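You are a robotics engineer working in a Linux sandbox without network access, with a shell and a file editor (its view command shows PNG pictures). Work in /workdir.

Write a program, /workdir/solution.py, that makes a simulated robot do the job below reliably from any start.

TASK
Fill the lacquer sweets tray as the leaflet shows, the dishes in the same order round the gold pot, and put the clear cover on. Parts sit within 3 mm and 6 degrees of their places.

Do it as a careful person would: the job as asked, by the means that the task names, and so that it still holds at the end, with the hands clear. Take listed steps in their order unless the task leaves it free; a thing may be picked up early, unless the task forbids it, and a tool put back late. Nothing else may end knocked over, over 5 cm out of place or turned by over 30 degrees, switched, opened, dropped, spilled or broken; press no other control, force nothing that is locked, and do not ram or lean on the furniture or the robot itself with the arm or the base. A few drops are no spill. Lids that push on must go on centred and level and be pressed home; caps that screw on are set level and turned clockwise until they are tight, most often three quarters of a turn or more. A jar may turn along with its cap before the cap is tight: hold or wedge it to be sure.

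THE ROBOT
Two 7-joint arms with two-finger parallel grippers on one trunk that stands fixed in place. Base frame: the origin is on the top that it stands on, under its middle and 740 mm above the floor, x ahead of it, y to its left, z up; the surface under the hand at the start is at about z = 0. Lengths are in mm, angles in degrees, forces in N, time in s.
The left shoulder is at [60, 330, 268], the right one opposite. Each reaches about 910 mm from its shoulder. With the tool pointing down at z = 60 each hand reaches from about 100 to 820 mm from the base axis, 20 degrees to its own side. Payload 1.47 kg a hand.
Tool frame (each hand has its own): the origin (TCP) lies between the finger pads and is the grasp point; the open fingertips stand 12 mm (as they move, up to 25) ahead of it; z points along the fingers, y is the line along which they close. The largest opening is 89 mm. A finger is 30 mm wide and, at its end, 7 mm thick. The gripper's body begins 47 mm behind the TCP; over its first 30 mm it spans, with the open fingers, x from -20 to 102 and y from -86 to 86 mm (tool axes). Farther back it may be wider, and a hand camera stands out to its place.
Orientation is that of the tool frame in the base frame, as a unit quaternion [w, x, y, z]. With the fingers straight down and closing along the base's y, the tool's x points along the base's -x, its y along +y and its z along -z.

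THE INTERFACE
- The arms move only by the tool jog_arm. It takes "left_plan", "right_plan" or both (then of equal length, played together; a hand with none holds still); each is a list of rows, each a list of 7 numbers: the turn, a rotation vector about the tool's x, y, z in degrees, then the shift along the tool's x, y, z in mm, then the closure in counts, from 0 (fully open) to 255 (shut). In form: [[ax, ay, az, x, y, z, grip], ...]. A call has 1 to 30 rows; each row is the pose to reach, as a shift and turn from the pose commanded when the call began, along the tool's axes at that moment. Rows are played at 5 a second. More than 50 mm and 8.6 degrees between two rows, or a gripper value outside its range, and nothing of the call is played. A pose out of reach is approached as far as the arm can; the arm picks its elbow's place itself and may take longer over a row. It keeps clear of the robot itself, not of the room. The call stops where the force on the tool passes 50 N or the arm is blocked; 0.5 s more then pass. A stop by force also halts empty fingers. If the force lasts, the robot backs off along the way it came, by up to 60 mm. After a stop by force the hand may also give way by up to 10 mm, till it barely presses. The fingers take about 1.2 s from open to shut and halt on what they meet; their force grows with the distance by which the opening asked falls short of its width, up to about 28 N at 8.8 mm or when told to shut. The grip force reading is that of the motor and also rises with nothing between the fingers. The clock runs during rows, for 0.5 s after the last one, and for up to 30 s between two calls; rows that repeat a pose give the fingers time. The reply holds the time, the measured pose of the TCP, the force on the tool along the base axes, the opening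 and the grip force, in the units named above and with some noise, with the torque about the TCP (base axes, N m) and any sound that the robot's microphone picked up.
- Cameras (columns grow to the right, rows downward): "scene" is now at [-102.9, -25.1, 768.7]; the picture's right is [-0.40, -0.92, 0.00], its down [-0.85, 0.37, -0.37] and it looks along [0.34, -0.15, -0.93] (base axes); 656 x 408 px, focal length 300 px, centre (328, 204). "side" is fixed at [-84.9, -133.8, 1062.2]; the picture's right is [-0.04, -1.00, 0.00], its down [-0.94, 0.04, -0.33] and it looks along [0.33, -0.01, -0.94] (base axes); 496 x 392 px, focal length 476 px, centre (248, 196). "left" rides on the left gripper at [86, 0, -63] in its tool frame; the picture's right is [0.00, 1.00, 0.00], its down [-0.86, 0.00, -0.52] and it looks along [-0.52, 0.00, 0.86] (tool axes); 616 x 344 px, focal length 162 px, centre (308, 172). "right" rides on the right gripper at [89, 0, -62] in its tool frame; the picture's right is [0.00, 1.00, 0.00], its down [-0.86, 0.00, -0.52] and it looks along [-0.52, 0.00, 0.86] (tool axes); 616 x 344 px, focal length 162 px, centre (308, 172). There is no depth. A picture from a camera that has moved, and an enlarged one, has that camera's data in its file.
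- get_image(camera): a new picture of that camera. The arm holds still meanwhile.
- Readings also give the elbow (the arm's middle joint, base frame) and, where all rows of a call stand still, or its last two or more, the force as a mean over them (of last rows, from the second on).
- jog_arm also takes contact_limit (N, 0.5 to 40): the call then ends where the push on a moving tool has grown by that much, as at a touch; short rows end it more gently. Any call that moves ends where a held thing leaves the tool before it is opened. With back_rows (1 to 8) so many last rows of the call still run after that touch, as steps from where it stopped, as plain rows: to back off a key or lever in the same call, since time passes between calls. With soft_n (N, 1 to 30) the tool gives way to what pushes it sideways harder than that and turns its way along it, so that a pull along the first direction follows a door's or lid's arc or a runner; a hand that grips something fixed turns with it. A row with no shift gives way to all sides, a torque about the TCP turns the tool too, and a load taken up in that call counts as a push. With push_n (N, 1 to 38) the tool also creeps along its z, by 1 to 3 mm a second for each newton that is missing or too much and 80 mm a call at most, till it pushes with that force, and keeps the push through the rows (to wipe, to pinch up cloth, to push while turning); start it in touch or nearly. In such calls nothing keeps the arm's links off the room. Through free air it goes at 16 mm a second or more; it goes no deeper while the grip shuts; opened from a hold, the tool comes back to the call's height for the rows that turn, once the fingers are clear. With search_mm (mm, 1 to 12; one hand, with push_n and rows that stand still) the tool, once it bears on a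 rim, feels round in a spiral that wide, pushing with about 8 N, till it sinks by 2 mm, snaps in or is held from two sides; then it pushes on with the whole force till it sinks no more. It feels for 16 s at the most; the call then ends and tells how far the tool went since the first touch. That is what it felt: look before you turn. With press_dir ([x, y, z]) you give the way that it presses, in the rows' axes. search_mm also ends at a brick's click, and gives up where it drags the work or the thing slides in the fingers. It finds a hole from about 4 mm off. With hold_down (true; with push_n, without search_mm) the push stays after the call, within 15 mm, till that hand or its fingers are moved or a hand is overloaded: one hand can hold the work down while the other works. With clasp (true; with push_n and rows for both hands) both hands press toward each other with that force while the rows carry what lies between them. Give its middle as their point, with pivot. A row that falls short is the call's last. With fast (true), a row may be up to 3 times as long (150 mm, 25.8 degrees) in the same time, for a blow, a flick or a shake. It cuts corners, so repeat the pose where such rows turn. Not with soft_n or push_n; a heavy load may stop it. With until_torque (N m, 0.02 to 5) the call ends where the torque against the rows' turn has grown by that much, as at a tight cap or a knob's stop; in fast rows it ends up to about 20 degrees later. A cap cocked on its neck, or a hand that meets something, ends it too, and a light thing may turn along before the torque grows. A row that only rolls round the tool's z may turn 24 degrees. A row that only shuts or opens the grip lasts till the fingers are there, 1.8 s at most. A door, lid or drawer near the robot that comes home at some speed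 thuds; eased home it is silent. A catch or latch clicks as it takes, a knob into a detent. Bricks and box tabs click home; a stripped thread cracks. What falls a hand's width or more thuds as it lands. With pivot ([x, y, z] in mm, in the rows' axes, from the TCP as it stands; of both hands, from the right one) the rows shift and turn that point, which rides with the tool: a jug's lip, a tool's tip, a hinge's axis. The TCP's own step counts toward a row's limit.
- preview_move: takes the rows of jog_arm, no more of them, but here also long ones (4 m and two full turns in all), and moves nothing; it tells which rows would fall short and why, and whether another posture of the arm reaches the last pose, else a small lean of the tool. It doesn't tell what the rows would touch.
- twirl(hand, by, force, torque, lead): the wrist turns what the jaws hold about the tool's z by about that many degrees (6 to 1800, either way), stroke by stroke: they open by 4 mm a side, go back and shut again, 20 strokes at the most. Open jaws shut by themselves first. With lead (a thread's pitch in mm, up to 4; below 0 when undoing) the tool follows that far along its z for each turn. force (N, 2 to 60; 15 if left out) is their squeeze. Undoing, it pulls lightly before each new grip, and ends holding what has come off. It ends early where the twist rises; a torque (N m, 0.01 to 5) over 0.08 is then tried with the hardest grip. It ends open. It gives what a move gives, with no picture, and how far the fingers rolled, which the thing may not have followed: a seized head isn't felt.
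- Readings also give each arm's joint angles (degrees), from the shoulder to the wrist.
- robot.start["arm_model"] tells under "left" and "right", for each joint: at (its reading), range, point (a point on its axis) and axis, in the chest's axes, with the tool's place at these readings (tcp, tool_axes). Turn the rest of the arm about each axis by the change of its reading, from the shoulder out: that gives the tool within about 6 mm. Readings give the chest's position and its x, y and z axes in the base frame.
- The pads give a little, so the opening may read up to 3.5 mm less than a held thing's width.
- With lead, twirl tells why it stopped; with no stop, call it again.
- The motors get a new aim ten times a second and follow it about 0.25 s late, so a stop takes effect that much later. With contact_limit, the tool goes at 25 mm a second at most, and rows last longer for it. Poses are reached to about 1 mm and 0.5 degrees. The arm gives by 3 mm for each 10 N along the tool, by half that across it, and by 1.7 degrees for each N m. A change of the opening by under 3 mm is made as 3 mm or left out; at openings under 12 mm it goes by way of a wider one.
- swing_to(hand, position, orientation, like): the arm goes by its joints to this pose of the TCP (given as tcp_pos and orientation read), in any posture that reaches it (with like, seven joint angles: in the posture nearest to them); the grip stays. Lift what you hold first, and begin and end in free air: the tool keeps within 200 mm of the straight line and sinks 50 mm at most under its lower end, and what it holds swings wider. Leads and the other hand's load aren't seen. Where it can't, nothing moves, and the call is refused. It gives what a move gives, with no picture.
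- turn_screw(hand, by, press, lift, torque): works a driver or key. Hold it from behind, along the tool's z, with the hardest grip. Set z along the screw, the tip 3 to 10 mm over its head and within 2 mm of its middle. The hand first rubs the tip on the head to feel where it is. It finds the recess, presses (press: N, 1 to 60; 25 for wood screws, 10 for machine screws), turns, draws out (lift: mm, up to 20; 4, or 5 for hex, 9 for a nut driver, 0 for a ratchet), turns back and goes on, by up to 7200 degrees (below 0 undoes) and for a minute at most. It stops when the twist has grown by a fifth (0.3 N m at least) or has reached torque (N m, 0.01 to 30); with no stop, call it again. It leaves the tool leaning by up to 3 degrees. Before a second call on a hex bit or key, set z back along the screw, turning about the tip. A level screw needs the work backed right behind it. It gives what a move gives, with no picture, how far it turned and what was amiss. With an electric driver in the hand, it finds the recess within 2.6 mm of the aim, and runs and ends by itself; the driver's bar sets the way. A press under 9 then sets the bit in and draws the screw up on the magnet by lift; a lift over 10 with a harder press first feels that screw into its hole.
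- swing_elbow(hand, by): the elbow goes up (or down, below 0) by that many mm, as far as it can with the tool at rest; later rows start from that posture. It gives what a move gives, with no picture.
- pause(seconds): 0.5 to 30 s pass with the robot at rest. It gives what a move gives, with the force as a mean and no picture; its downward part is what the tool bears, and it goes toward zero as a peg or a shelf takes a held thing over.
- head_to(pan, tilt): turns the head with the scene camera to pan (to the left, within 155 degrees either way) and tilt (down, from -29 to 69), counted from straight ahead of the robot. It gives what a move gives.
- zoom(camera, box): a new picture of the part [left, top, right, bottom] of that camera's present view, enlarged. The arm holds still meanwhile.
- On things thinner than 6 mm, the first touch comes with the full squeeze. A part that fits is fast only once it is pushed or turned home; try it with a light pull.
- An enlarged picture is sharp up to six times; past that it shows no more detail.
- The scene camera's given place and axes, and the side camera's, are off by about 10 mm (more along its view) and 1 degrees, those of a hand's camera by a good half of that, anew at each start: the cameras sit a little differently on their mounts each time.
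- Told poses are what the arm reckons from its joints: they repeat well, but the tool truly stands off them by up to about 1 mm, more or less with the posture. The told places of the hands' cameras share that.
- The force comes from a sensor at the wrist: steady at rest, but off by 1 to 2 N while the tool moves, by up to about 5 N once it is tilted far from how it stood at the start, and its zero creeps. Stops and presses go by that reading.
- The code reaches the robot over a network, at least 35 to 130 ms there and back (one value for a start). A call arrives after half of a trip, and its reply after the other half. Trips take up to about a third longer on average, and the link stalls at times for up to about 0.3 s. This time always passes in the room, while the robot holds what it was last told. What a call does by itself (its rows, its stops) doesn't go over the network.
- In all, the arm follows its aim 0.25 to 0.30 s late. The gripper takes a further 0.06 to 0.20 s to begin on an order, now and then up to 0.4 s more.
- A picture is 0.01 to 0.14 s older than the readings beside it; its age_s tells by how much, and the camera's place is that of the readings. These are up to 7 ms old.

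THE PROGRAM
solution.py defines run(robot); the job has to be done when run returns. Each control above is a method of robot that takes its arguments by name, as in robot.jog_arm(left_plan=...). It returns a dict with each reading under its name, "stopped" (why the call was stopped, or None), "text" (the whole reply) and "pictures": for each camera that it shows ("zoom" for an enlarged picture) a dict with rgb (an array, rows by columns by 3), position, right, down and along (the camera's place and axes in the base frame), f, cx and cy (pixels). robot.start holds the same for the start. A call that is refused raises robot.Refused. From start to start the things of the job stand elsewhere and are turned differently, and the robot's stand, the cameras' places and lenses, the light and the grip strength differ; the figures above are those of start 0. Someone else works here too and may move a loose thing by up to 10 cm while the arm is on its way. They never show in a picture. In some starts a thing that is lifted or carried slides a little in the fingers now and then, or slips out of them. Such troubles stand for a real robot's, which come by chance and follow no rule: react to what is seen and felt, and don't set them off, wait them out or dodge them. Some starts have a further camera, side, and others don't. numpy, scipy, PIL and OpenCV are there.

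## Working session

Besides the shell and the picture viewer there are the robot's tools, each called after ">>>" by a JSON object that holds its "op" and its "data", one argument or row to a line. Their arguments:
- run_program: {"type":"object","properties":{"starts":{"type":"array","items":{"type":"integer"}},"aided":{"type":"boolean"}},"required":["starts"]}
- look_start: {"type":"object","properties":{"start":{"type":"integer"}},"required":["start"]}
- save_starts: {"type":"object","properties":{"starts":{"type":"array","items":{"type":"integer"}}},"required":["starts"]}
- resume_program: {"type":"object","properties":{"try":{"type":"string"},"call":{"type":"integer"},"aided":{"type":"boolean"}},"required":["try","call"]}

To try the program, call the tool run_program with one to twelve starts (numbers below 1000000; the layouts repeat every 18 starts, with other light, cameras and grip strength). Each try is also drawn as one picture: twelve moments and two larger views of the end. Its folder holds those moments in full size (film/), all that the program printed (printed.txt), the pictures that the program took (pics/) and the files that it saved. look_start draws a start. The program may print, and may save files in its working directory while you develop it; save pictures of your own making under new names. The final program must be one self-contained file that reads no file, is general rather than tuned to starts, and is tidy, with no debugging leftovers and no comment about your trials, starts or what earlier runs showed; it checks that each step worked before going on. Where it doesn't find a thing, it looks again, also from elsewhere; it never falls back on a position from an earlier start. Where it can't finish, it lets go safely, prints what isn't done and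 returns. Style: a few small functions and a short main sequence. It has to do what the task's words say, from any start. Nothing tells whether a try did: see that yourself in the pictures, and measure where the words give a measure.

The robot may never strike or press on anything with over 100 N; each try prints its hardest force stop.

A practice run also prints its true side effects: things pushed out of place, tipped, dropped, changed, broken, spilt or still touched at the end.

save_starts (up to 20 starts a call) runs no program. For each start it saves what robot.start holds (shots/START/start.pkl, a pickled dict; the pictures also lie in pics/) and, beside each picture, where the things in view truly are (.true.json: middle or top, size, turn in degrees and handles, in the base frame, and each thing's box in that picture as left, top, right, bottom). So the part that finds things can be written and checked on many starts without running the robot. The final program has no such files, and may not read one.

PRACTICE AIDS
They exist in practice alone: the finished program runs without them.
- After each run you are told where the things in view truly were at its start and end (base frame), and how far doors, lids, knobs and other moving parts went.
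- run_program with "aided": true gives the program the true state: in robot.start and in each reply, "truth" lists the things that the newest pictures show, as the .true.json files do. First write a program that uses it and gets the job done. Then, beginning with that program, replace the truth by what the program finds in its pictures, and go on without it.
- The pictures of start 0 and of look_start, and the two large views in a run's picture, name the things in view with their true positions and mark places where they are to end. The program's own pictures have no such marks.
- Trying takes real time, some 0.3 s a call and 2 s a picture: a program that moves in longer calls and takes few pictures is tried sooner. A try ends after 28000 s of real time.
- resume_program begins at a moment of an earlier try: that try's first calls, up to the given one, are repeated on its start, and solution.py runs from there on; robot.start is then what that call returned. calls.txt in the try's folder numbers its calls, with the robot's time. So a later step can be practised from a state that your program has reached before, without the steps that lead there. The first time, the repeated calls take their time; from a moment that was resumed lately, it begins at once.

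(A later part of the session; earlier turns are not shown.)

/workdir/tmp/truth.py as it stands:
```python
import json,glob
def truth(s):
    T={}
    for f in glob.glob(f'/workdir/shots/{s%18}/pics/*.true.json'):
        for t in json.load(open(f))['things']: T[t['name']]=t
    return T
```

```bash
cd /workdir; cat src/c_shapes.py src/d_arm.py
```

```text
# ---------------------------------------------------------------- the things

FLOOR, LEDGE, RIM, SLOT_RADIUS = 6, 16, 26, 72

# The leaflet's dishes, clockwise from above, with the tints of their rims and fillings.
DISHES = {
    "orange": [[0.2, -0.3, -0.9], [-0.05, -0.55, -1.4]],
    "green": [[-0.5, -0.15, -0.5], [-0.5, -0.3, -0.75]],
    "white": [[0.4, 0.35, 0.4], [-0.85, -0.9, -0.85]],
    "red": [[0.1, -0.7, -0.7], [-0.65, -1.4, -1.35]],
    "purple": [[-0.4, -0.7, -0.15], [-0.15, -0.15, -0.65]],
    "yellow": [[0.3, 0.15, -0.55], [-0.35, -0.7, -1.1]],
    "pink": [[0.3, -0.1, 0.1], [-0.1, -0.6, -0.75]],
    "blue": [[-0.6, -0.35, 0.1], [0.15, 0.05, 0.0]],
}
GOLD, LACQUER = [[0.1, -0.15, -0.9]], [[-0.3, -1.4, -1.3]]

Grasp = namedtuple("Grasp", "frame width opening cost")

# A shape is found by its sketch, if that scores at least as given, and measured by its edges.
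# Its patches show its tints, its corners enclose it, and it looks alike after a turn of period.
Shape = namedtuple("Shape", "sketch least edges patches corners period grasps")


def fingertips(opening):
    """How far the fingertips stand ahead of the TCP."""
    return np.interp(opening, [20, 37, 54, 70, 89], [24.7, 24, 22.4, 19, 12.6])


def grasps(holds, lowest, spare):
    """Each hold, given as x, y, yaw, width and cost, with the hand upright and leaning."""
    return [Grasp(frame(x, y, lowest + 15 * np.sin(np.radians(abs(lean))), yaw, lean) @ frame(z=fingertips(width)),
                  width, width + spare, cost + 6 * abs(lean))
            for (x, y, yaw, width, cost), lean in product(holds, (0, 12, 20, -20))]


def leaflet_edges():
    """The leaflet's border and its drawings of the tray, from the middle of its front foot."""
    drawings = [octagon(1, 0) * [high, wide, 0] + [up, left, 0] for up, left, high, wide in
                ((186, 136, 45, 50), (184, 1, 41, 46), (47, 136, 39, 43), (63, 1, 52, 57), (63, -134, 51, 51))]
    border = np.array([[0, -211, 0], [297, -211, 0], [297, 211, 0], [0, 211, 0]])
    return moved(frame(z=7, pitch=-60), cut(sides(border, *drawings), 70))


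def bare_tray_edges(view, tray):
    """The empty tray's outline as this camera sees it, and the inside of its rim."""
    eye, lines = moved(inv(tray), view.eye), [*sides(octagon(100.4, RIM))]
    for side in range(8):
        out = heading(45 * side) @ eye[:2]
        outermost = max([(109, 0), (109, LEDGE), (102.4, RIM)], key=lambda step: (step[0] - out) / (eye[2] - step[1]))
        lines.append(sides(octagon(*outermost))[side])
    return cut(lines, 14)


DISH = Shape(
    sketch=cut(sides(trapezoid(1.6, 36)), 20), least=0.45,
    edges=cut(sides(trapezoid(0, 36), trapezoid(3.2, 36)), 14),
    patches=[cut(sides(trapezoid(1.6, 36)), 4)[:, 0], cut(sides(trapezoid(9, 30), trapezoid(14, 30)), 2)[:, 0]],
    corners=np.r_[trapezoid(0, 0), trapezoid(0, 36)], period=360,
    grasps=grasps([(0, 0, 90, 54, 0), (0, 0, -90, 54, 0)], 23, 12) + grasps(
        [(13.5, -5.6 * side, 22.5 * side + flip, 70.2, 250) for side in (1, -1) for flip in (0, 180)], 20, 12))
POT = Shape(
    sketch=cut(sides(octagon(40, 26), octagon(30, 32)), 30), least=0.45,
    edges=cut(sides(octagon(40, 26), octagon(30, 32)), 12), patches=[np.r_[octagon(24, 32), octagon(35, 29)]],
    corners=np.r_[octagon(40, 0), octagon(40, 26), octagon(10, 55)], period=45,
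    grasps=grasps([(0, 0, yaw, 20, 0) for yaw in range(0, 360, 45)], 36, 25))
COVER = Shape(
    sketch=cut(sides(octagon(108.3, 3), octagon(11.5, 73)), 45), least=0.28,
    edges=cut(sides(octagon(108.3, 1), octagon(108.3, 5.5), octagon(10.5, 74)), 25), patches=[octagon(5, 74)],
    corners=np.r_[octagon(108, 0), octagon(108, 50), octagon(12, 74)], period=45,
    grasps=grasps([(0, 0, yaw, 24, 0) for yaw in range(0, 360, 45)], 54, 25))
TRAY = Shape(
    sketch=cut(np.r_[sides(octagon(107, 20)), np.stack([octagon(44, 16), octagon(95, 16)], 1)], 50), least=0.35,
    edges=None, patches=[np.r_[octagon(60, FLOOR), octagon(80, FLOOR)]],
    corners=np.r_[octagon(109, 0), octagon(109, LEDGE), octagon(104, RIM)], period=45, grasps=[])
LEAFLET = Shape(
    sketch=leaflet_edges(), least=0.3, edges=None, patches=[], period=360, grasps=[],
    corners=np.array([[x, y, z] for x, z in ((0, 0), (0, 8), (149, 266), (193, 0)) for y in (-212, 212)]))


class Thing:
    """A thing on the table. A part's seat is its frame in that of the tray."""

    def __init__(self, name, shape, tints=(), seat=None):
        self.name, self.shape, self.tints, self.seat = name, shape, tints, seat
        self.faces = ConvexHull(shape.corners).equations
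        self.frame, self.seated = None, False

    def gap(self, points):
        """How far these points keep clear of the thing, at the least."""
        return (moved(inv(self.frame), points) @ self.faces[:, :3].T + self.faces[:, 3]).max(-1).min()

    def mismatch(self, view, place):
        """How unlike the thing's own the colours at that place are; brightness counts little."""
        errors = np.array([view.tint(moved(place, patch)) for patch in self.shape.patches]) - self.tints
        return norm(errors - 0.7 * errors.mean(1, keepdims=True))


# ---------------------------------------------------------------- the arms

FLIP = frame(roll=180)  # between the robot's tool frame and the hand's frame
OPEN = 88.7
LIFT = 85  # parts travel this far above the table
HIGH = 330  # a hand at this height clears everything
TWIST = 165  # how far the wrist turns either way


def raised(pose, by=LIFT):
    return pose + [0, 0, by, 0, 0, 0]


def hand_points(opening):
    """Points on the outside of the fingers, the gripper and its camera."""
    half, tip = opening / 2, -fingertips(opening)
    rows = [(-15, 15, half - 1, tip), (-15, 15, half + 7, tip), (-15, 15, half + 11, tip + 13),
            (-15, 15, half + 20, tip + 37), (-20, 20, half + 42, 47), (20, 112, 40, 47), (20, 112, 0, 47),
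            (-45, 112, 40, 100), (-45, 45, 45, 200)]
    return np.array([(x, side * y, z) for *span, y, z in rows for x in np.linspace(*span, 5) for side in (1, -1)])


class Arm:
    """One arm with its gripper and camera. Its yaw counts on past a full turn, as the wrist does."""

    def __init__(self, robot, side):
        self.robot, self.side = robot, side
        self.sign = 1 if side == "left" else -1
        self.shoulder = np.array(robot.start["arm_model"][side]["point"][0][:2])
        self.opening, self.mount = OPEN, np.zeros(6)
        self.read(robot.start)
        self.whole = View(robot.start["pictures"][side], self.mount)
        self.lens = inv(self.frame) @ self.whole.told

    def read(self, reply):
        """Take in a reply's readings. Gives why its call was stopped, if it was."""
        w, *xyz = reply[self.side + "_orientation"]
        tool = frame(*reply[self.side + "_tcp_pos"])
        tool[:3, :3] = Rotation.from_quat([*xyz, w]).as_matrix()
        self.frame = tool @ FLIP
        self.joints = reply[self.side + "_joint angles"]
        self.width = reply[self.side + "_grip_width"]
        self.pose = self.wound(self.frame, self.sign * self.joints[6])
        return reply.get("stopped")

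    def bearing(self, pose):
        return np.degrees(np.arctan2(*(pose[:2] - self.shoulder)[::-1]))

    def wound(self, hand, twist=0):
        """A hand frame's pose, with the yaw that brings the wrist nearest to that twist."""
        pose = pose_of(hand)
        middle = self.bearing(pose) + twist
        pose[3] = middle + wrap(pose[3] - middle)
        return pose

    def strain(self, hand):
        """How awkward a hand frame is for the arm."""
        pose, reach = self.wound(hand), norm(moved(hand, [0, 0, 250])[:2] - self.shoulder)
        twist = abs(pose[3] - self.bearing(pose))
        across = -self.sign * pose[1]
        if not 170 < reach < 710 or twist > TWIST or (across > 0 and pose[0] < 140):
            return np.inf
        return max(0, reach - 630, 260 - reach) + max(0, twist - 130) + max(0, min(across + 100, 280 - pose[0]))

    def rows(self, poses):
        grip = np.interp(-self.opening, [-OPEN, -53.9, -18.8, 0], [0, 100, 200, 255])
        steps = [inv(self.frame @ FLIP) @ frame(*pose) @ FLIP for pose in poses]
        turns = [Rotation.from_matrix(step[:3, :3]).as_rotvec(degrees=True) for step in steps]
        return {self.side + "_plan": [[*turn, *step[:3, 3], grip] for turn, step in zip(turns, steps)]}

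    def path(self, waypoints, shift, turn, ease=1):
        """Poses on straight lines through the waypoints, at most shift and turn apart."""
        poses = []
        for start, end in zip([self.pose, *waypoints], waypoints):
            change = np.subtract(end, start)
            size = max(norm(change[:3]) / shift, np.abs(change[3:]).sum() / turn)
            count = int(np.ceil(size + ease - 1)) if size > 1 else 1
            pace = np.minimum(np.minimum(np.arange(count), np.arange(count)[::-1]) + 1, ease).cumsum()
            poses += list(start + change * pace[:, None] / pace[-1])
        return poses

    def reaches(self, waypoints):
        try:
            return "fall short" not in self.robot.preview_move(**self.rows(self.path(waypoints, 2000, 120)))["text"]
        except self.robot.Refused:
            return False

    def play(self, poses, **options):
        """Move through the poses. Gives why the arm stopped early, if it did."""
        for first in range(0, len(poses), 30):
            stopped = self.read(self.robot.jog_arm(**self.rows(poses[first:first + 30]), **options))
            if stopped:
                return stopped

    def go(self, *waypoints):
        stopped = self.play(self.path(waypoints, 40, 7.5, ease=3))
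        if stopped or not near(self.frame, frame(*waypoints[-1]), 6, 4):
            raise Trouble(f"the {self.side} arm did not get to its goal: {stopped or 'out of reach'}")

    def feel_down(self, pose):
        """Move gently down to a pose, or till a touch. Gives the height that is left to go."""
        self.play(self.path([pose], 3, 3), contact_limit=4)
        return self.pose[2] - pose[2]

    def grip(self, opening):
        self.opening = opening
        self.play([self.pose] * 3)

    def raise_elbow(self):
        if abs(self.joints[4]) > 12 and abs(self.pose[4]) < 3:
            try:
                self.read(self.robot.swing_elbow(hand=self.side, by=150))
            except self.robot.Refused:
                pass

    def look(self, centre, radius, height=40):
        """An enlarged picture of a disc on the table and of what stands on it."""
        self.whole.told = self.frame @ self.lens
        self.whole.set_mount(self.mount)
        pixels = self.whole.pixels(np.r_[octagon(radius, 0), octagon(radius, height)] + [*centre, 0])
        low = pixels.min(0).clip(0, self.whole.size - 40)
        high = pixels.max(0).clip(low + 40, self.whole.size)
        reply = self.robot.zoom(camera=self.side, box=[round(value) for value in (*low, *high)])
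        return View(reply["pictures"]["zoom"], self.mount)
```

```bash
cd /workdir; cat src/e_job.py
```

```text
# ---------------------------------------------------------------- finding things

class Table:
    """What stands where, and the ways of the two arms between it."""

    def __init__(self, robot):
        self.left, self.right = Arm(robot, "left"), Arm(robot, "right")
        self.arm = self.right
        self.tray, self.leaflet = Thing("tray", TRAY, LACQUER), Thing("leaflet", LEAFLET)
        self.parts = [Thing(f"{colour} dish", DISH, tints, frame(yaw=-45 * slot) @ frame(SLOT_RADIUS, 0, FLOOR))
                      for slot, (colour, tints) in enumerate(DISHES.items())]
        self.parts += [Thing("pot", POT, GOLD, frame(z=FLOOR)), Thing("cover", COVER, GOLD, frame(z=LEDGE))]

    def route(self, start, goal):
        """Waypoints by way of the lane between the arms' bases and the leaflet, where the hand may turn."""
        hubs = np.array([start, goal], float)
        hubs[:, 0] = hubs[:, 0].clip(280, max(280, self.tray.frame[0, 3]))
        lane = np.linspace(*hubs, 2 + int(norm(hubs[1, :2] - hubs[0, :2]) // 250))
        for pose in lane:
            pose[3] = np.clip(pose[3], self.arm.bearing(pose) - TWIST, self.arm.bearing(pose) + TWIST)
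        return [*lane, np.array(goal, float)]

    def travel(self, goal):
        start = raised(self.arm.pose, max(0, 120 - self.arm.pose[2]))
        self.arm.go(start, *self.route(start, goal))

    def park(self):
        y = 620 if self.arm is self.left else self.tray.frame[1, 3] - 400
        self.travel([320, y, HIGH, 25 * (1 + self.arm.sign), 0, 0])
        self.arm.raise_elbow()

    def use(self, arm):
        """Work on with this arm; the other one keeps out of its way."""
        if arm is not self.arm:
            self.park()
            self.arm = arm

    def room(self, points, but=None):
        things = [self.tray, self.leaflet, *self.parts]
        return min(thing.gap(points) for thing in things if thing is not but and thing.frame is not None)

    def set_tray(self, place):
        self.tray.frame = place
        for part in self.parts:
            if part.seated:
                part.frame = place @ part.seat


def find_tray(table):
    for arm in (table.left, table.right):
        arm.go(np.r_[arm.pose[:2], HIGH, arm.pose[3:]])
    table.left.go([320, 620, HIGH, 50, 0, 0])
    table.left.raise_elbow()
    for x, y in (330, -150), (450, -300), (450, 100), (280, -300):
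        table.right.go([x, y, HIGH, 0, 0, 0])
        table.right.raise_elbow()
        view = table.right.look([x, y], 280)
        for score, place in detect(view, TRAY.sketch, [x, y], 300, range(0, 45, 5), 6):
            if score > TRAY.least and table.tray.mismatch(view, place) < 0.9:
                return table.set_tray(place)
    raise Trouble("the tray is not to be seen")


def fit_mount(views, tray):
    """How the camera sits on the hand and where the tray is, from views of the empty tray."""
    def errors(guess):
        place, misses = tray @ frame(*guess[6:8], 0, guess[8]), [guess[:6] * [.04, .04, .04, .3, .3, .3]]
        for view, seen in sightings:
            view.set_mount(guess[:6])
            misses.append(((view.pixels(moved(place, seen.points)) - seen.pixels) * seen.normals).sum(1))
        return np.concatenate(misses)

    guess = np.zeros(9)
    for span in (18, 18, 9, 5, 0, 0), (2, 2, 2, 1, 0, 0):
        place = tray @ frame(*guess[6:8], 0, guess[8])
        sightings = [(view, match(view, bare_tray_edges(view, place), place, span)) for view in views]
        if min(seen.share for view, seen in sightings) < 0.4:
            raise Trouble("the tray is not where it was")
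        guess = least_squares(errors, guess, loss="cauchy", f_scale=0.4).x
    if np.median(np.abs(errors(guess))) > 0.5:
        raise Trouble("the views of the tray do not agree")
    return guess[:6], tray @ frame(*guess[6:8], 0, guess[8])


def calibrate(table, arm):
    table.use(arm)
    centre, views = table.tray.frame[:2, 3], []
    spot = arm.shoulder + (centre - arm.shoulder) * min(1, 610 / norm(centre - arm.shoulder))
    bearing = arm.bearing(spot)
    for twist, height, aside in (-135, 250, 50), (-45, 140, -30), (45, 250, -50), (135, 140, 30):
        table.travel([*(spot + aside * heading(bearing + 90)), height, bearing + twist, 0, 0])
        views.append(arm.look(centre, 135, RIM))
    arm.mount, place = fit_mount(views, table.tray.frame)
    table.set_tray(place)


def find_leaflet(table):
    table.use(table.left)
    x, y = table.tray.frame[:2, 3]
    for aside, yaw in (100, -90), (150, -150), (250, -90):
        table.travel([300, y + aside, HIGH, yaw, 0, 0])
        table.left.raise_elbow()
        view = table.left.look([x + 250, y], 260, 265)
        for score, place in detect(view, LEAFLET.sketch, [x + 200, y], 200, range(-12, 13, 3), 6):
            if score > LEAFLET.least:
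                table.leaflet.frame = place
                return
    raise Trouble("the leaflet is not to be seen")


def recognise(table, view, shape, place):
    """The part of that shape whose colours show at this place, if any."""
    part = min((part for part in table.parts if part.shape is shape), key=lambda part: part.mismatch(view, place))
    return part if part.mismatch(view, place) < 0.7 else None


def scan(table, view, centre):
    """Note the loose parts that stand on the table in this view."""
    found = set()
    for shape in DISH, POT, COVER:
        for score, rough in detect(view, shape.sketch, centre, 270, range(0, shape.period, 9))[:16]:
            if score > shape.least and min(table.tray.gap(rough[:3, 3]), table.leaflet.gap(rough[:3, 3])) > 10:
                place = match(view, shape.edges, rough, (4, 4, 0, 7, 0, 0)).frame
                part = recognise(table, view, shape, place)
                if part and not part.seated and part not in found:
                    part.frame = place
                    found.add(part)
    return found


def search(table, wanted):
    """Look from one vantage after another till these parts are found."""
    y = table.tray.frame[1, 3]
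    vantages = [(300, min(y + 330, 200), 0), (520, y + 330, 0), (330, y - 300, 0), (280, y + 520, 0),
                (480, y - 330, 0), (280, y + 60, 0), (600, y + 420, -60), (280, y - 380, 60)]
    if wanted[0].frame is not None:
        vantages.sort(key=lambda vantage: norm(vantage[:2] - wanted[0].frame[:2, 3]))
    for *spot, yaw in vantages:
        table.use(table.left if spot[1] > y else table.right)
        table.arm.grip(OPEN)
        table.travel([*spot, HIGH, yaw, 0, 0])
        table.arm.raise_elbow()
        centre = spot - 90 * heading(yaw)
        found = scan(table, table.arm.look(centre, 230), centre)
        wanted = [part for part in wanted if part not in found]
        if not wanted:
            return
    raise Trouble("not to be seen: " + ", ".join(part.name for part in wanted))


def tray_edges(table, view, held=()):
    """The edges of the tray and of the parts in it, but for those that are hidden."""
    tray, seated = table.tray.frame, [part for part in table.parts if part.seated]
    edges = bare_tray_edges(view, tray)
    tops = [moved(part.frame, np.maximum(part.shape.corners, [-999, -999, RIM - FLOOR])) for part in seated]
    edges = edges[~view.hides(tops, moved(tray, edges.mean(1)))]
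    edges = np.concatenate([edges, *[moved(part.seat, DISH.edges) for part in seated if part.shape is DISH]])
    return edges[~view.hides(held, moved(tray, edges.mean(1)))]


def see_tray(table, view, held=()):
    """Measure the tray anew. Tells whether it was there."""
    seen = match(view, tray_edges(table, view, held), table.tray.frame, (6, 6, 0, 4, 0, 0))
    if seen.share > 0.55:
        table.set_tray(seen.frame)
    return seen.share > 0.55


def follow_tray(table):
    """Find a tray that has been moved, from above its old place."""
    x, y, _, yaw = pose_of(table.tray.frame)[:4]
    pose = table.arm.pose
    table.travel([*pose[:2], 250, *pose[3:]])
    view = table.arm.look([x, y], 240)
    rims = [moved(part.seat, DISH.sketch[::2]) for part in table.parts if part.seated and part.shape is DISH]
    found = detect(view, np.concatenate([TRAY.sketch, *rims]), [x, y], 130, yaw + np.arange(-21, 22, 3))
    if not found or found[0][0] < 0.2:
        raise Trouble("the tray is not to be seen")
    table.set_tray(found[0][1])


# ---------------------------------------------------------------- planning

def turned(part, place):
    """The frames in which a part looks as it does in this one."""
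    return [place @ frame(yaw=yaw) for yaw in range(0, 360, part.shape.period)]


def hand_cost(table, arm, part, hand, opening):
    """How awkward and how cramped it is for a hand to hold the part there."""
    strain = arm.strain(hand)
    if strain == np.inf:
        return strain
    points = moved(hand, hand_points(opening))
    room, leaflet = table.room(points, but=part), table.leaflet.gap(points)
    if room < 1 or leaflet < 3:
        return np.inf
    return strain + 100 / room + 1000 / leaflet + 0.1 * norm(moved(hand, [100, 0, 0]) - table.tray.frame[:3, 3])


def transfer_cost(table, part, start, tray):
    """The least cost at which one arm takes a part from start to its seat by a plain grasp."""
    return min(hand_cost(table, arm, part, start @ grasp.frame, grasp.opening)
               + min(arm.strain(place @ grasp.frame) for place in turned(part, tray @ part.seat))
               for arm in (table.left, table.right) for grasp in part.shape.grasps if grasp.cost == 0)


def choose_first_slot(table):
    """The tray's eight slots are alike: begin with the one that makes the dishes easiest to carry."""
    def cost(tray):
        return sum(min(500, transfer_cost(table, part, part.frame, tray)) for part in table.parts[:8])

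    table.set_tray(min(turned(table.tray, table.tray.frame), key=cost))


def clear_route(table, start, goal, opening):
    """The route between two poses, if the hand passes the leaflet on it."""
    waypoints = [start, *table.route(start, goal)]
    poses = np.concatenate([np.linspace(*leg, 8) for leg in zip(waypoints, waypoints[1:])])
    points = np.array([moved(frame(*pose), hand_points(opening)) for pose in poses])
    return waypoints[1:] if table.leaflet.gap(points) > 3 else None


def plan(table, part, goals):
    """The best grasp and goal for a part that an arm can manage, with that arm put to work."""
    options = []
    for arm, grasp in product((table.left, table.right), part.shape.grasps):
        cost = hand_cost(table, arm, part, part.frame @ grasp.frame, grasp.opening)
        if cost < np.inf:
            cost += grasp.cost + 40 * (arm is not table.arm)
            ends = [(cost + hand_cost(table, arm, part, goal @ grasp.frame, grasp.opening) + extra, arm, grasp, goal)
                    for extra, goal in goals]
            options += sorted((end for end in ends if end[0] < np.inf), key=lambda end: end[0])[:2]
    options.sort(key=lambda option: option[0])
    for _, arm, grasp, goal in sorted(options, key=lambda option: option[1] is not options[0][1]):
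        table.use(arm)
        take, put = arm.wound(part.frame @ grasp.frame), arm.wound(goal @ grasp.frame)
        there, on = clear_route(table, arm.pose, raised(take), grasp.opening), clear_route(
            table, raised(take), raised(put), grasp.opening)
        if there and on and arm.reaches([*there, take, raised(take), *on, put]):
            return grasp, goal
    return None, None


def resting_places(table, part):
    """Free spots on the table, with their costs, from which a part can be taken to its seat."""
    x, y = table.tray.frame[:2, 3]
    table.use(table.left)
    table.travel([330, y + 150, HIGH, 0, 0, 0])
    view = table.arm.look([300, y + 150], 260)
    clutter = norm(edge_directions(view, 1.5), axis=2)
    disc = np.concatenate([octagon(radius, 1) for radius in (10, 25, 40, 52)])
    places = []
    for spot in product(range(150, 520, 20), np.arange(y - 100, y + 450, 20)):
        points = disc + [*spot, 0]
        room, edginess = table.room(points, but=part), view.sample(points, clutter).mean()
        if room > 5 and edginess < 0.1 and view.shows(points).all():
            places += [(500 / room + 1000 * edginess + transfer_cost(table, part, place, table.tray.frame), place)
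                       for place in (frame(*spot, 0, yaw) for yaw in range(0, part.shape.period, 60))]
    return sorted((place for place in places if place[0] < np.inf), key=lambda place: place[0])[:40]


# ---------------------------------------------------------------- handling parts

def approach(table, part, grasp):
    """Go over the part for a close look. Tells whether it stands where the plan has it."""
    arm, expected = table.arm, part.frame
    arm.opening = grasp.opening
    table.travel(raised(arm.wound(expected @ grasp.frame)))
    arm.raise_elbow()
    view = look_closely(arm, part)
    seen = match(view, part.shape.edges, expected, (9, 9, 0, 8, 0, 0))
    if seen.share < 0.6 or recognise(table, view, part.shape, seen.frame) is not part:
        raise Trouble("it is not where it was")
    part.frame = seen.frame
    return near(expected, seen.frame, 6, 6)


def look_closely(arm, part):
    return arm.look(part.frame[:2, 3], part.shape.corners[:, 0].max() + 35, 55)


def pick(arm, part, grasp, take):
    """Grip the part and lift it. Gives the hand's frame in that of the part."""
    arm.go(raised(take, 45))
    if arm.feel_down(take) > 3:
        raise Trouble("the fingers met something")
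    arm.grip(grasp.width - 10)
    if abs(arm.width - grasp.width + 1) > 4:
        raise Trouble("it is not between the fingers")
    hold = in_hand(arm, look_closely(arm, part), part, grasp.frame)
    arm.go(raised(take))
    return hold


def let_go(table, grasp, take):
    """Put down what is held where it was taken, and draw the hand up."""
    arm = table.arm
    if arm.width > grasp.width - 5 and arm.opening < grasp.width and not near(arm.frame, frame(*take), 10, 10):
        arm.go(np.r_[arm.pose[:2], max(arm.pose[2], take[2] + LIFT), arm.pose[3:]])
        table.travel(raised(take))
        arm.feel_down(raised(take, -2))
    arm.grip(max(grasp.opening, min(OPEN, arm.width + 10)))
    arm.go(np.r_[arm.pose[:2], take[2] + LIFT, arm.pose[3:]])


def in_hand(arm, view, part, hold):
    """The hand's frame in that of the held part, measured anew."""
    seen = match(view, moved(inv(hold), part.shape.edges), arm.frame, (7, 2, 7, 3, 8, 2))
    if seen.share < 0.5:
        raise Trouble("it has slipped")
    return hold @ inv(seen.frame) @ arm.frame


def line_up(table, part, hold, turn, height):
    """Bring the held part over its seat, by sight of both. Gives the hand's pose at the seat."""
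    arm = table.arm
    for _ in range(4):
        view = arm.look(table.tray.frame[:2, 3], 135, 100)
        hold = in_hand(arm, view, part, hold)
        held = [moved(arm.frame @ inv(hold), part.shape.corners)] * (part.shape is not COVER)
        there = see_tray(table, view, held)
        if not there:
            follow_tray(table)
        put = arm.wound(table.tray.frame @ part.seat @ turn @ hold, arm.pose[3] - arm.bearing(arm.pose))
        if there and near(arm.frame, frame(*raised(put, height)), 2.5, 2):
            return put, hold
        if there:
            arm.go(raised(put, height))
        else:
            table.travel(raised(put))
    raise Trouble("it does not line up with its seat")


def seat(table, part, grasp, hold, goal):
    arm, turn = table.arm, inv(table.tray.frame @ part.seat) @ goal
    table.travel(raised(arm.wound(goal @ grasp.frame), LIFT - FLOOR))
    for _ in range(3):
        put, hold = line_up(table, part, hold, turn, 48)
        arm.go(raised(put, 42))
        if arm.feel_down(raised(put, -1.5)) < 4:
            arm.grip(grasp.opening)
            arm.go(raised(arm.pose))
            return
        arm.go(raised(put, LIFT - FLOOR))
    raise Trouble("it does not go into its seat")


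def set_down(table, part, grasp, goal):
    arm = table.arm
    put = arm.wound(goal @ grasp.frame)
    table.travel(raised(put))
    arm.feel_down(raised(put, -2))
    arm.grip(grasp.opening)
    arm.go(raised(put))
    part.frame = goal


def check_seat(table, part):
    view = table.arm.look(table.tray.frame[:2, 3], 135, 60)
    place = table.tray.frame @ part.seat
    there = see_tray(table, view, [moved(place, part.shape.corners)] * (part.shape is not COVER))
    seen = match(view, part.shape.edges, table.tray.frame @ part.seat, (4, 4, 3, 4, 2, 2))
    if not there or seen.share < 0.5 or not near(seen.frame, table.tray.frame @ part.seat, 3, 4):
        raise Trouble("it is not in its seat")
    part.frame, part.seat, part.seated = seen.frame, inv(table.tray.frame) @ seen.frame, True


def move(table, part):
    """Take a part to its seat or, where no arm can, to a place from which one can."""
    grasp, goal = plan(table, part, [(0, place) for place in turned(part, table.tray.frame @ part.seat)])
    direct = grasp is not None
    if not direct:
        grasp, goal = plan(table, part, resting_places(table, part))
    if grasp is None:
        raise Trouble("no arm can take it")
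    if not approach(table, part, grasp):
        return
    arm = table.arm
    take = arm.wound(part.frame @ grasp.frame, arm.pose[3] - arm.bearing(arm.pose))
    try:
        hold = pick(arm, part, grasp, take)
        if direct:
            seat(table, part, grasp, hold, goal)
        else:
            set_down(table, part, grasp, goal)
    except (Trouble, arm.robot.Refused):
        let_go(table, grasp, take)
        raise
    if direct:
        check_seat(table, part)


def put_in(table, part):
    for _ in range(8):
        try:
            move(table, part)
        except Trouble as trouble:
            print(f"The {part.name}: {trouble}. Looking for it again.")
            search(table, [part])
        if part.seated:
            return
    raise Trouble(f"the {part.name} does not get into the tray")


def run(robot):
    table = Table(robot)
    try:
        find_tray(table)
        calibrate(table, table.right)
        calibrate(table, table.left)
        find_leaflet(table)
        search(table, table.parts)
        choose_first_slot(table)
        for part in table.parts:
            put_in(table, part)
    except (Trouble, robot.Refused) as trouble:
        print(f"Not in place: {', '.join(part.name for part in table.parts if not part.seated)} ({trouble})")
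    table.park()
```

```bash
cd /workdir; cat src/t_debug.py; cat tmp/lib.py; ls runs/*
```

```text
# ======== debugging tail (not part of the final program)
import pickle, time, traceback
np.set_printoptions(precision=1, suppress=True, linewidth=200, legacy="1.25")
LOG, VIEWS, STATE = [], [], {"t": 0, "n": 0, "truth": {}}
def log(*a): LOG.append(f"[{STATE['n']:3d} {STATE['t']:6.1f}] " + " ".join(str(x) for x in a))
class Spy:
    def __init__(self, robot): self._r = robot; self.start = robot.start; self.Refused = robot.Refused
    def __getattr__(self, name):
        fn = getattr(self._r, name)
        def call(**k):
            STATE["n"] += 1
            try: r = fn(**k)
            except self.Refused as e: log("REFUSED", name, e); raise
            STATE["t"] = r.get("time_s", STATE["t"])
            for t in r.get("truth", []) or []: STATE["truth"][t["name"]] = t
            side = k.get("hand") or ("left" if "left_plan" in k else "right")
            if name == "preview_move": log("preview", side, r["text"][:260].replace("\n", " "))
            elif name != "zoom":
                log(name, side, len(k.get(side + "_plan", [])), "tcp", r[side + "_tcp_pos"], "w", r[side + "_grip_width"], "F", r[side + "_wrist_force"], "elb", r[side + "_elbow"], "J", np.round(r[side + "_joint angles"]).astype(int).tolist(), r["stopped"] or "", *[l for l in r["text"].split("\n") if "sound" in l.lower() or "heard" in l.lower()])
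            return r
        return call
_look = Arm.look
def look(self, *a):
    v = _look(self, *a); d = dict(v.__dict__); d["rgb"] = v.rgb.astype("uint8"); d["hand"] = self.frame; d["n"] = STATE["n"]
    d["tray"] = STATE["table"].tray.frame; d["parts"] = [(p.name, p.frame, p.seat, p.seated) for p in STATE["table"].parts]
    VIEWS.append((self.side, STATE.get("step"), d)); v.k = len(VIEWS) - 1; log("look", v.k); return v
Arm.look = look
_match = match
def match(view, edges, guess, span):
    m = _match(view, edges, guess, span)
    if STATE.get("step") != "scan": log("   match", STATE.get("step"), len(edges), "share", round(m.share, 2), "at", pose_of(m.frame), "shift", pose_of(inv(guess) @ m.frame))
    return m
def traced(name):
    fn = globals()[name]
    def call(*a, **k):
        before = STATE.get("step"); STATE["step"] = name
        names = [x.name for x in a if isinstance(x, Thing)]
        if name not in ("see_tray", "in_hand", "scan"): log(">>", name, *names)
        try: out = fn(*a, **k)
        except Trouble as e: log("TROUBLE in", name, e); raise
        finally: STATE["step"] = before
        if name == "scan": log("   found", [(p.name, pose_of(p.frame)[[0, 1, 3]]) for p in out])
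        if name == "plan" and out[0]: log("   plan", a[0].arm.side, pose_of(out[0].frame), "to", pose_of(out[1]))
        if name == "fit_mount": log("   mount", out[0], pose_of(out[1]))
        if name == "in_hand": log("   hold", pose_of(out))
        if name == "check_seat": log("   SEAT", a[1].name, pose_of(a[1].seat), "r", round(norm(a[1].seat[:2, 3]), 1))
        return out
    globals()[name] = call
for _n in "find_tray calibrate fit_mount find_leaflet search scan see_tray follow_tray plan resting_places approach let_go pick in_hand line_up seat set_down check_seat".split(): traced(_n)
_init = Table.__init__
def init(self, robot): STATE["table"] = self; _init(self, robot)
Table.__init__ = init
_run = run
def run(robot):
    t0 = time.process_time()
    try: _run(Spy(robot))
    except Exception: log(traceback.format_exc()); print(traceback.format_exc()[-600:])
    print("sim", STATE["t"], "calls", STATE["n"], "cpu", round(time.process_time() - t0), "relays", sum(">> set_down" in l for l in LOG))
    open("log.txt", "w").write("\n".join(LOG)); pickle.dump(VIEWS, open("log.pkl", "wb"))
import pickle,sys,time,json,glob
import numpy as np, cv2
exec(''.join(open(f'/workdir/src/{n}.py').read() for n in ('a_geom','b_vision','c_shapes','d_arm','e_job')))
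from truth import truth
np.set_printoptions(legacy="1.25")
def load(path):
    out=[]
    for side,tag,d in pickle.load(open(path,'rb')):
        v=View.__new__(View); v.__dict__.update(d); v.rgb=v.rgb.astype('f'); v.side=side; v.tag=tag; out.append(v)
    return out
def draw(v,segs=(),sc=1.0,col=(0,255,255),im=None,gain=None):
    if im is None:
        im=cv2.resize(np.clip(v.rgb*(gain or 230/np.percentile(v.rgb,97)),0,255).astype('uint8'),None,fx=sc,fy=sc,interpolation=cv2.INTER_CUBIC)
    for A,B in segs:
        for t in np.linspace(0,1,10):
            u=(v.pixels(A+t*(B-A))+.5)*sc-.5
            if np.abs(u).max()<5000: cv2.circle(im,(int(round(u[0])),int(round(u[1]))),0 if sc<1.5 else 1,col,-1)
    return im
def sheet(ims,cols,out='/workdir/tmp/a.png'):
    h=max(i.shape[0] for i in ims);w=max(i.shape[1] for i in ims)
    W=np.zeros((h*((len(ims)+cols-1)//cols),w*cols,3),'uint8')
    for k,i in enumerate(ims): W[k//cols*h:k//cols*h+i.shape[0],k%cols*w:k%cols*w+i.shape[1]]=i
    cv2.imwrite(out,W[...,::-1])
np.set_printoptions(precision=2,suppress=True,linewidth=170)
runs/003_start0:
calls.txt
film.png
printed.txt
solution.py

runs/004_start0:
calls.txt
film.png
printed.txt
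solution.py

runs/005_start0:
calls.txt
film.png
log.pkl
printed.txt
solution.py

runs/006_start0:
calls.txt
film.png
printed.txt
solution.py

runs/007_start5:
calls.txt
film.png
log.pkl
printed.txt
solution.py

runs/008_start0:
calls.txt
film.png
printed.txt
solution.py

runs/009_start17:
calls.txt
film.png
log.pkl
printed.txt
solution.py

runs/009_start6:
calls.txt
film.png
log.pkl
printed.txt
solution.py

runs/010_start0:
calls.txt
film.png
log.pkl
log.txt
printed.txt
solution.py

runs/011_start0:
calls.txt
film.png
log.txt
printed.txt
solution.py
```

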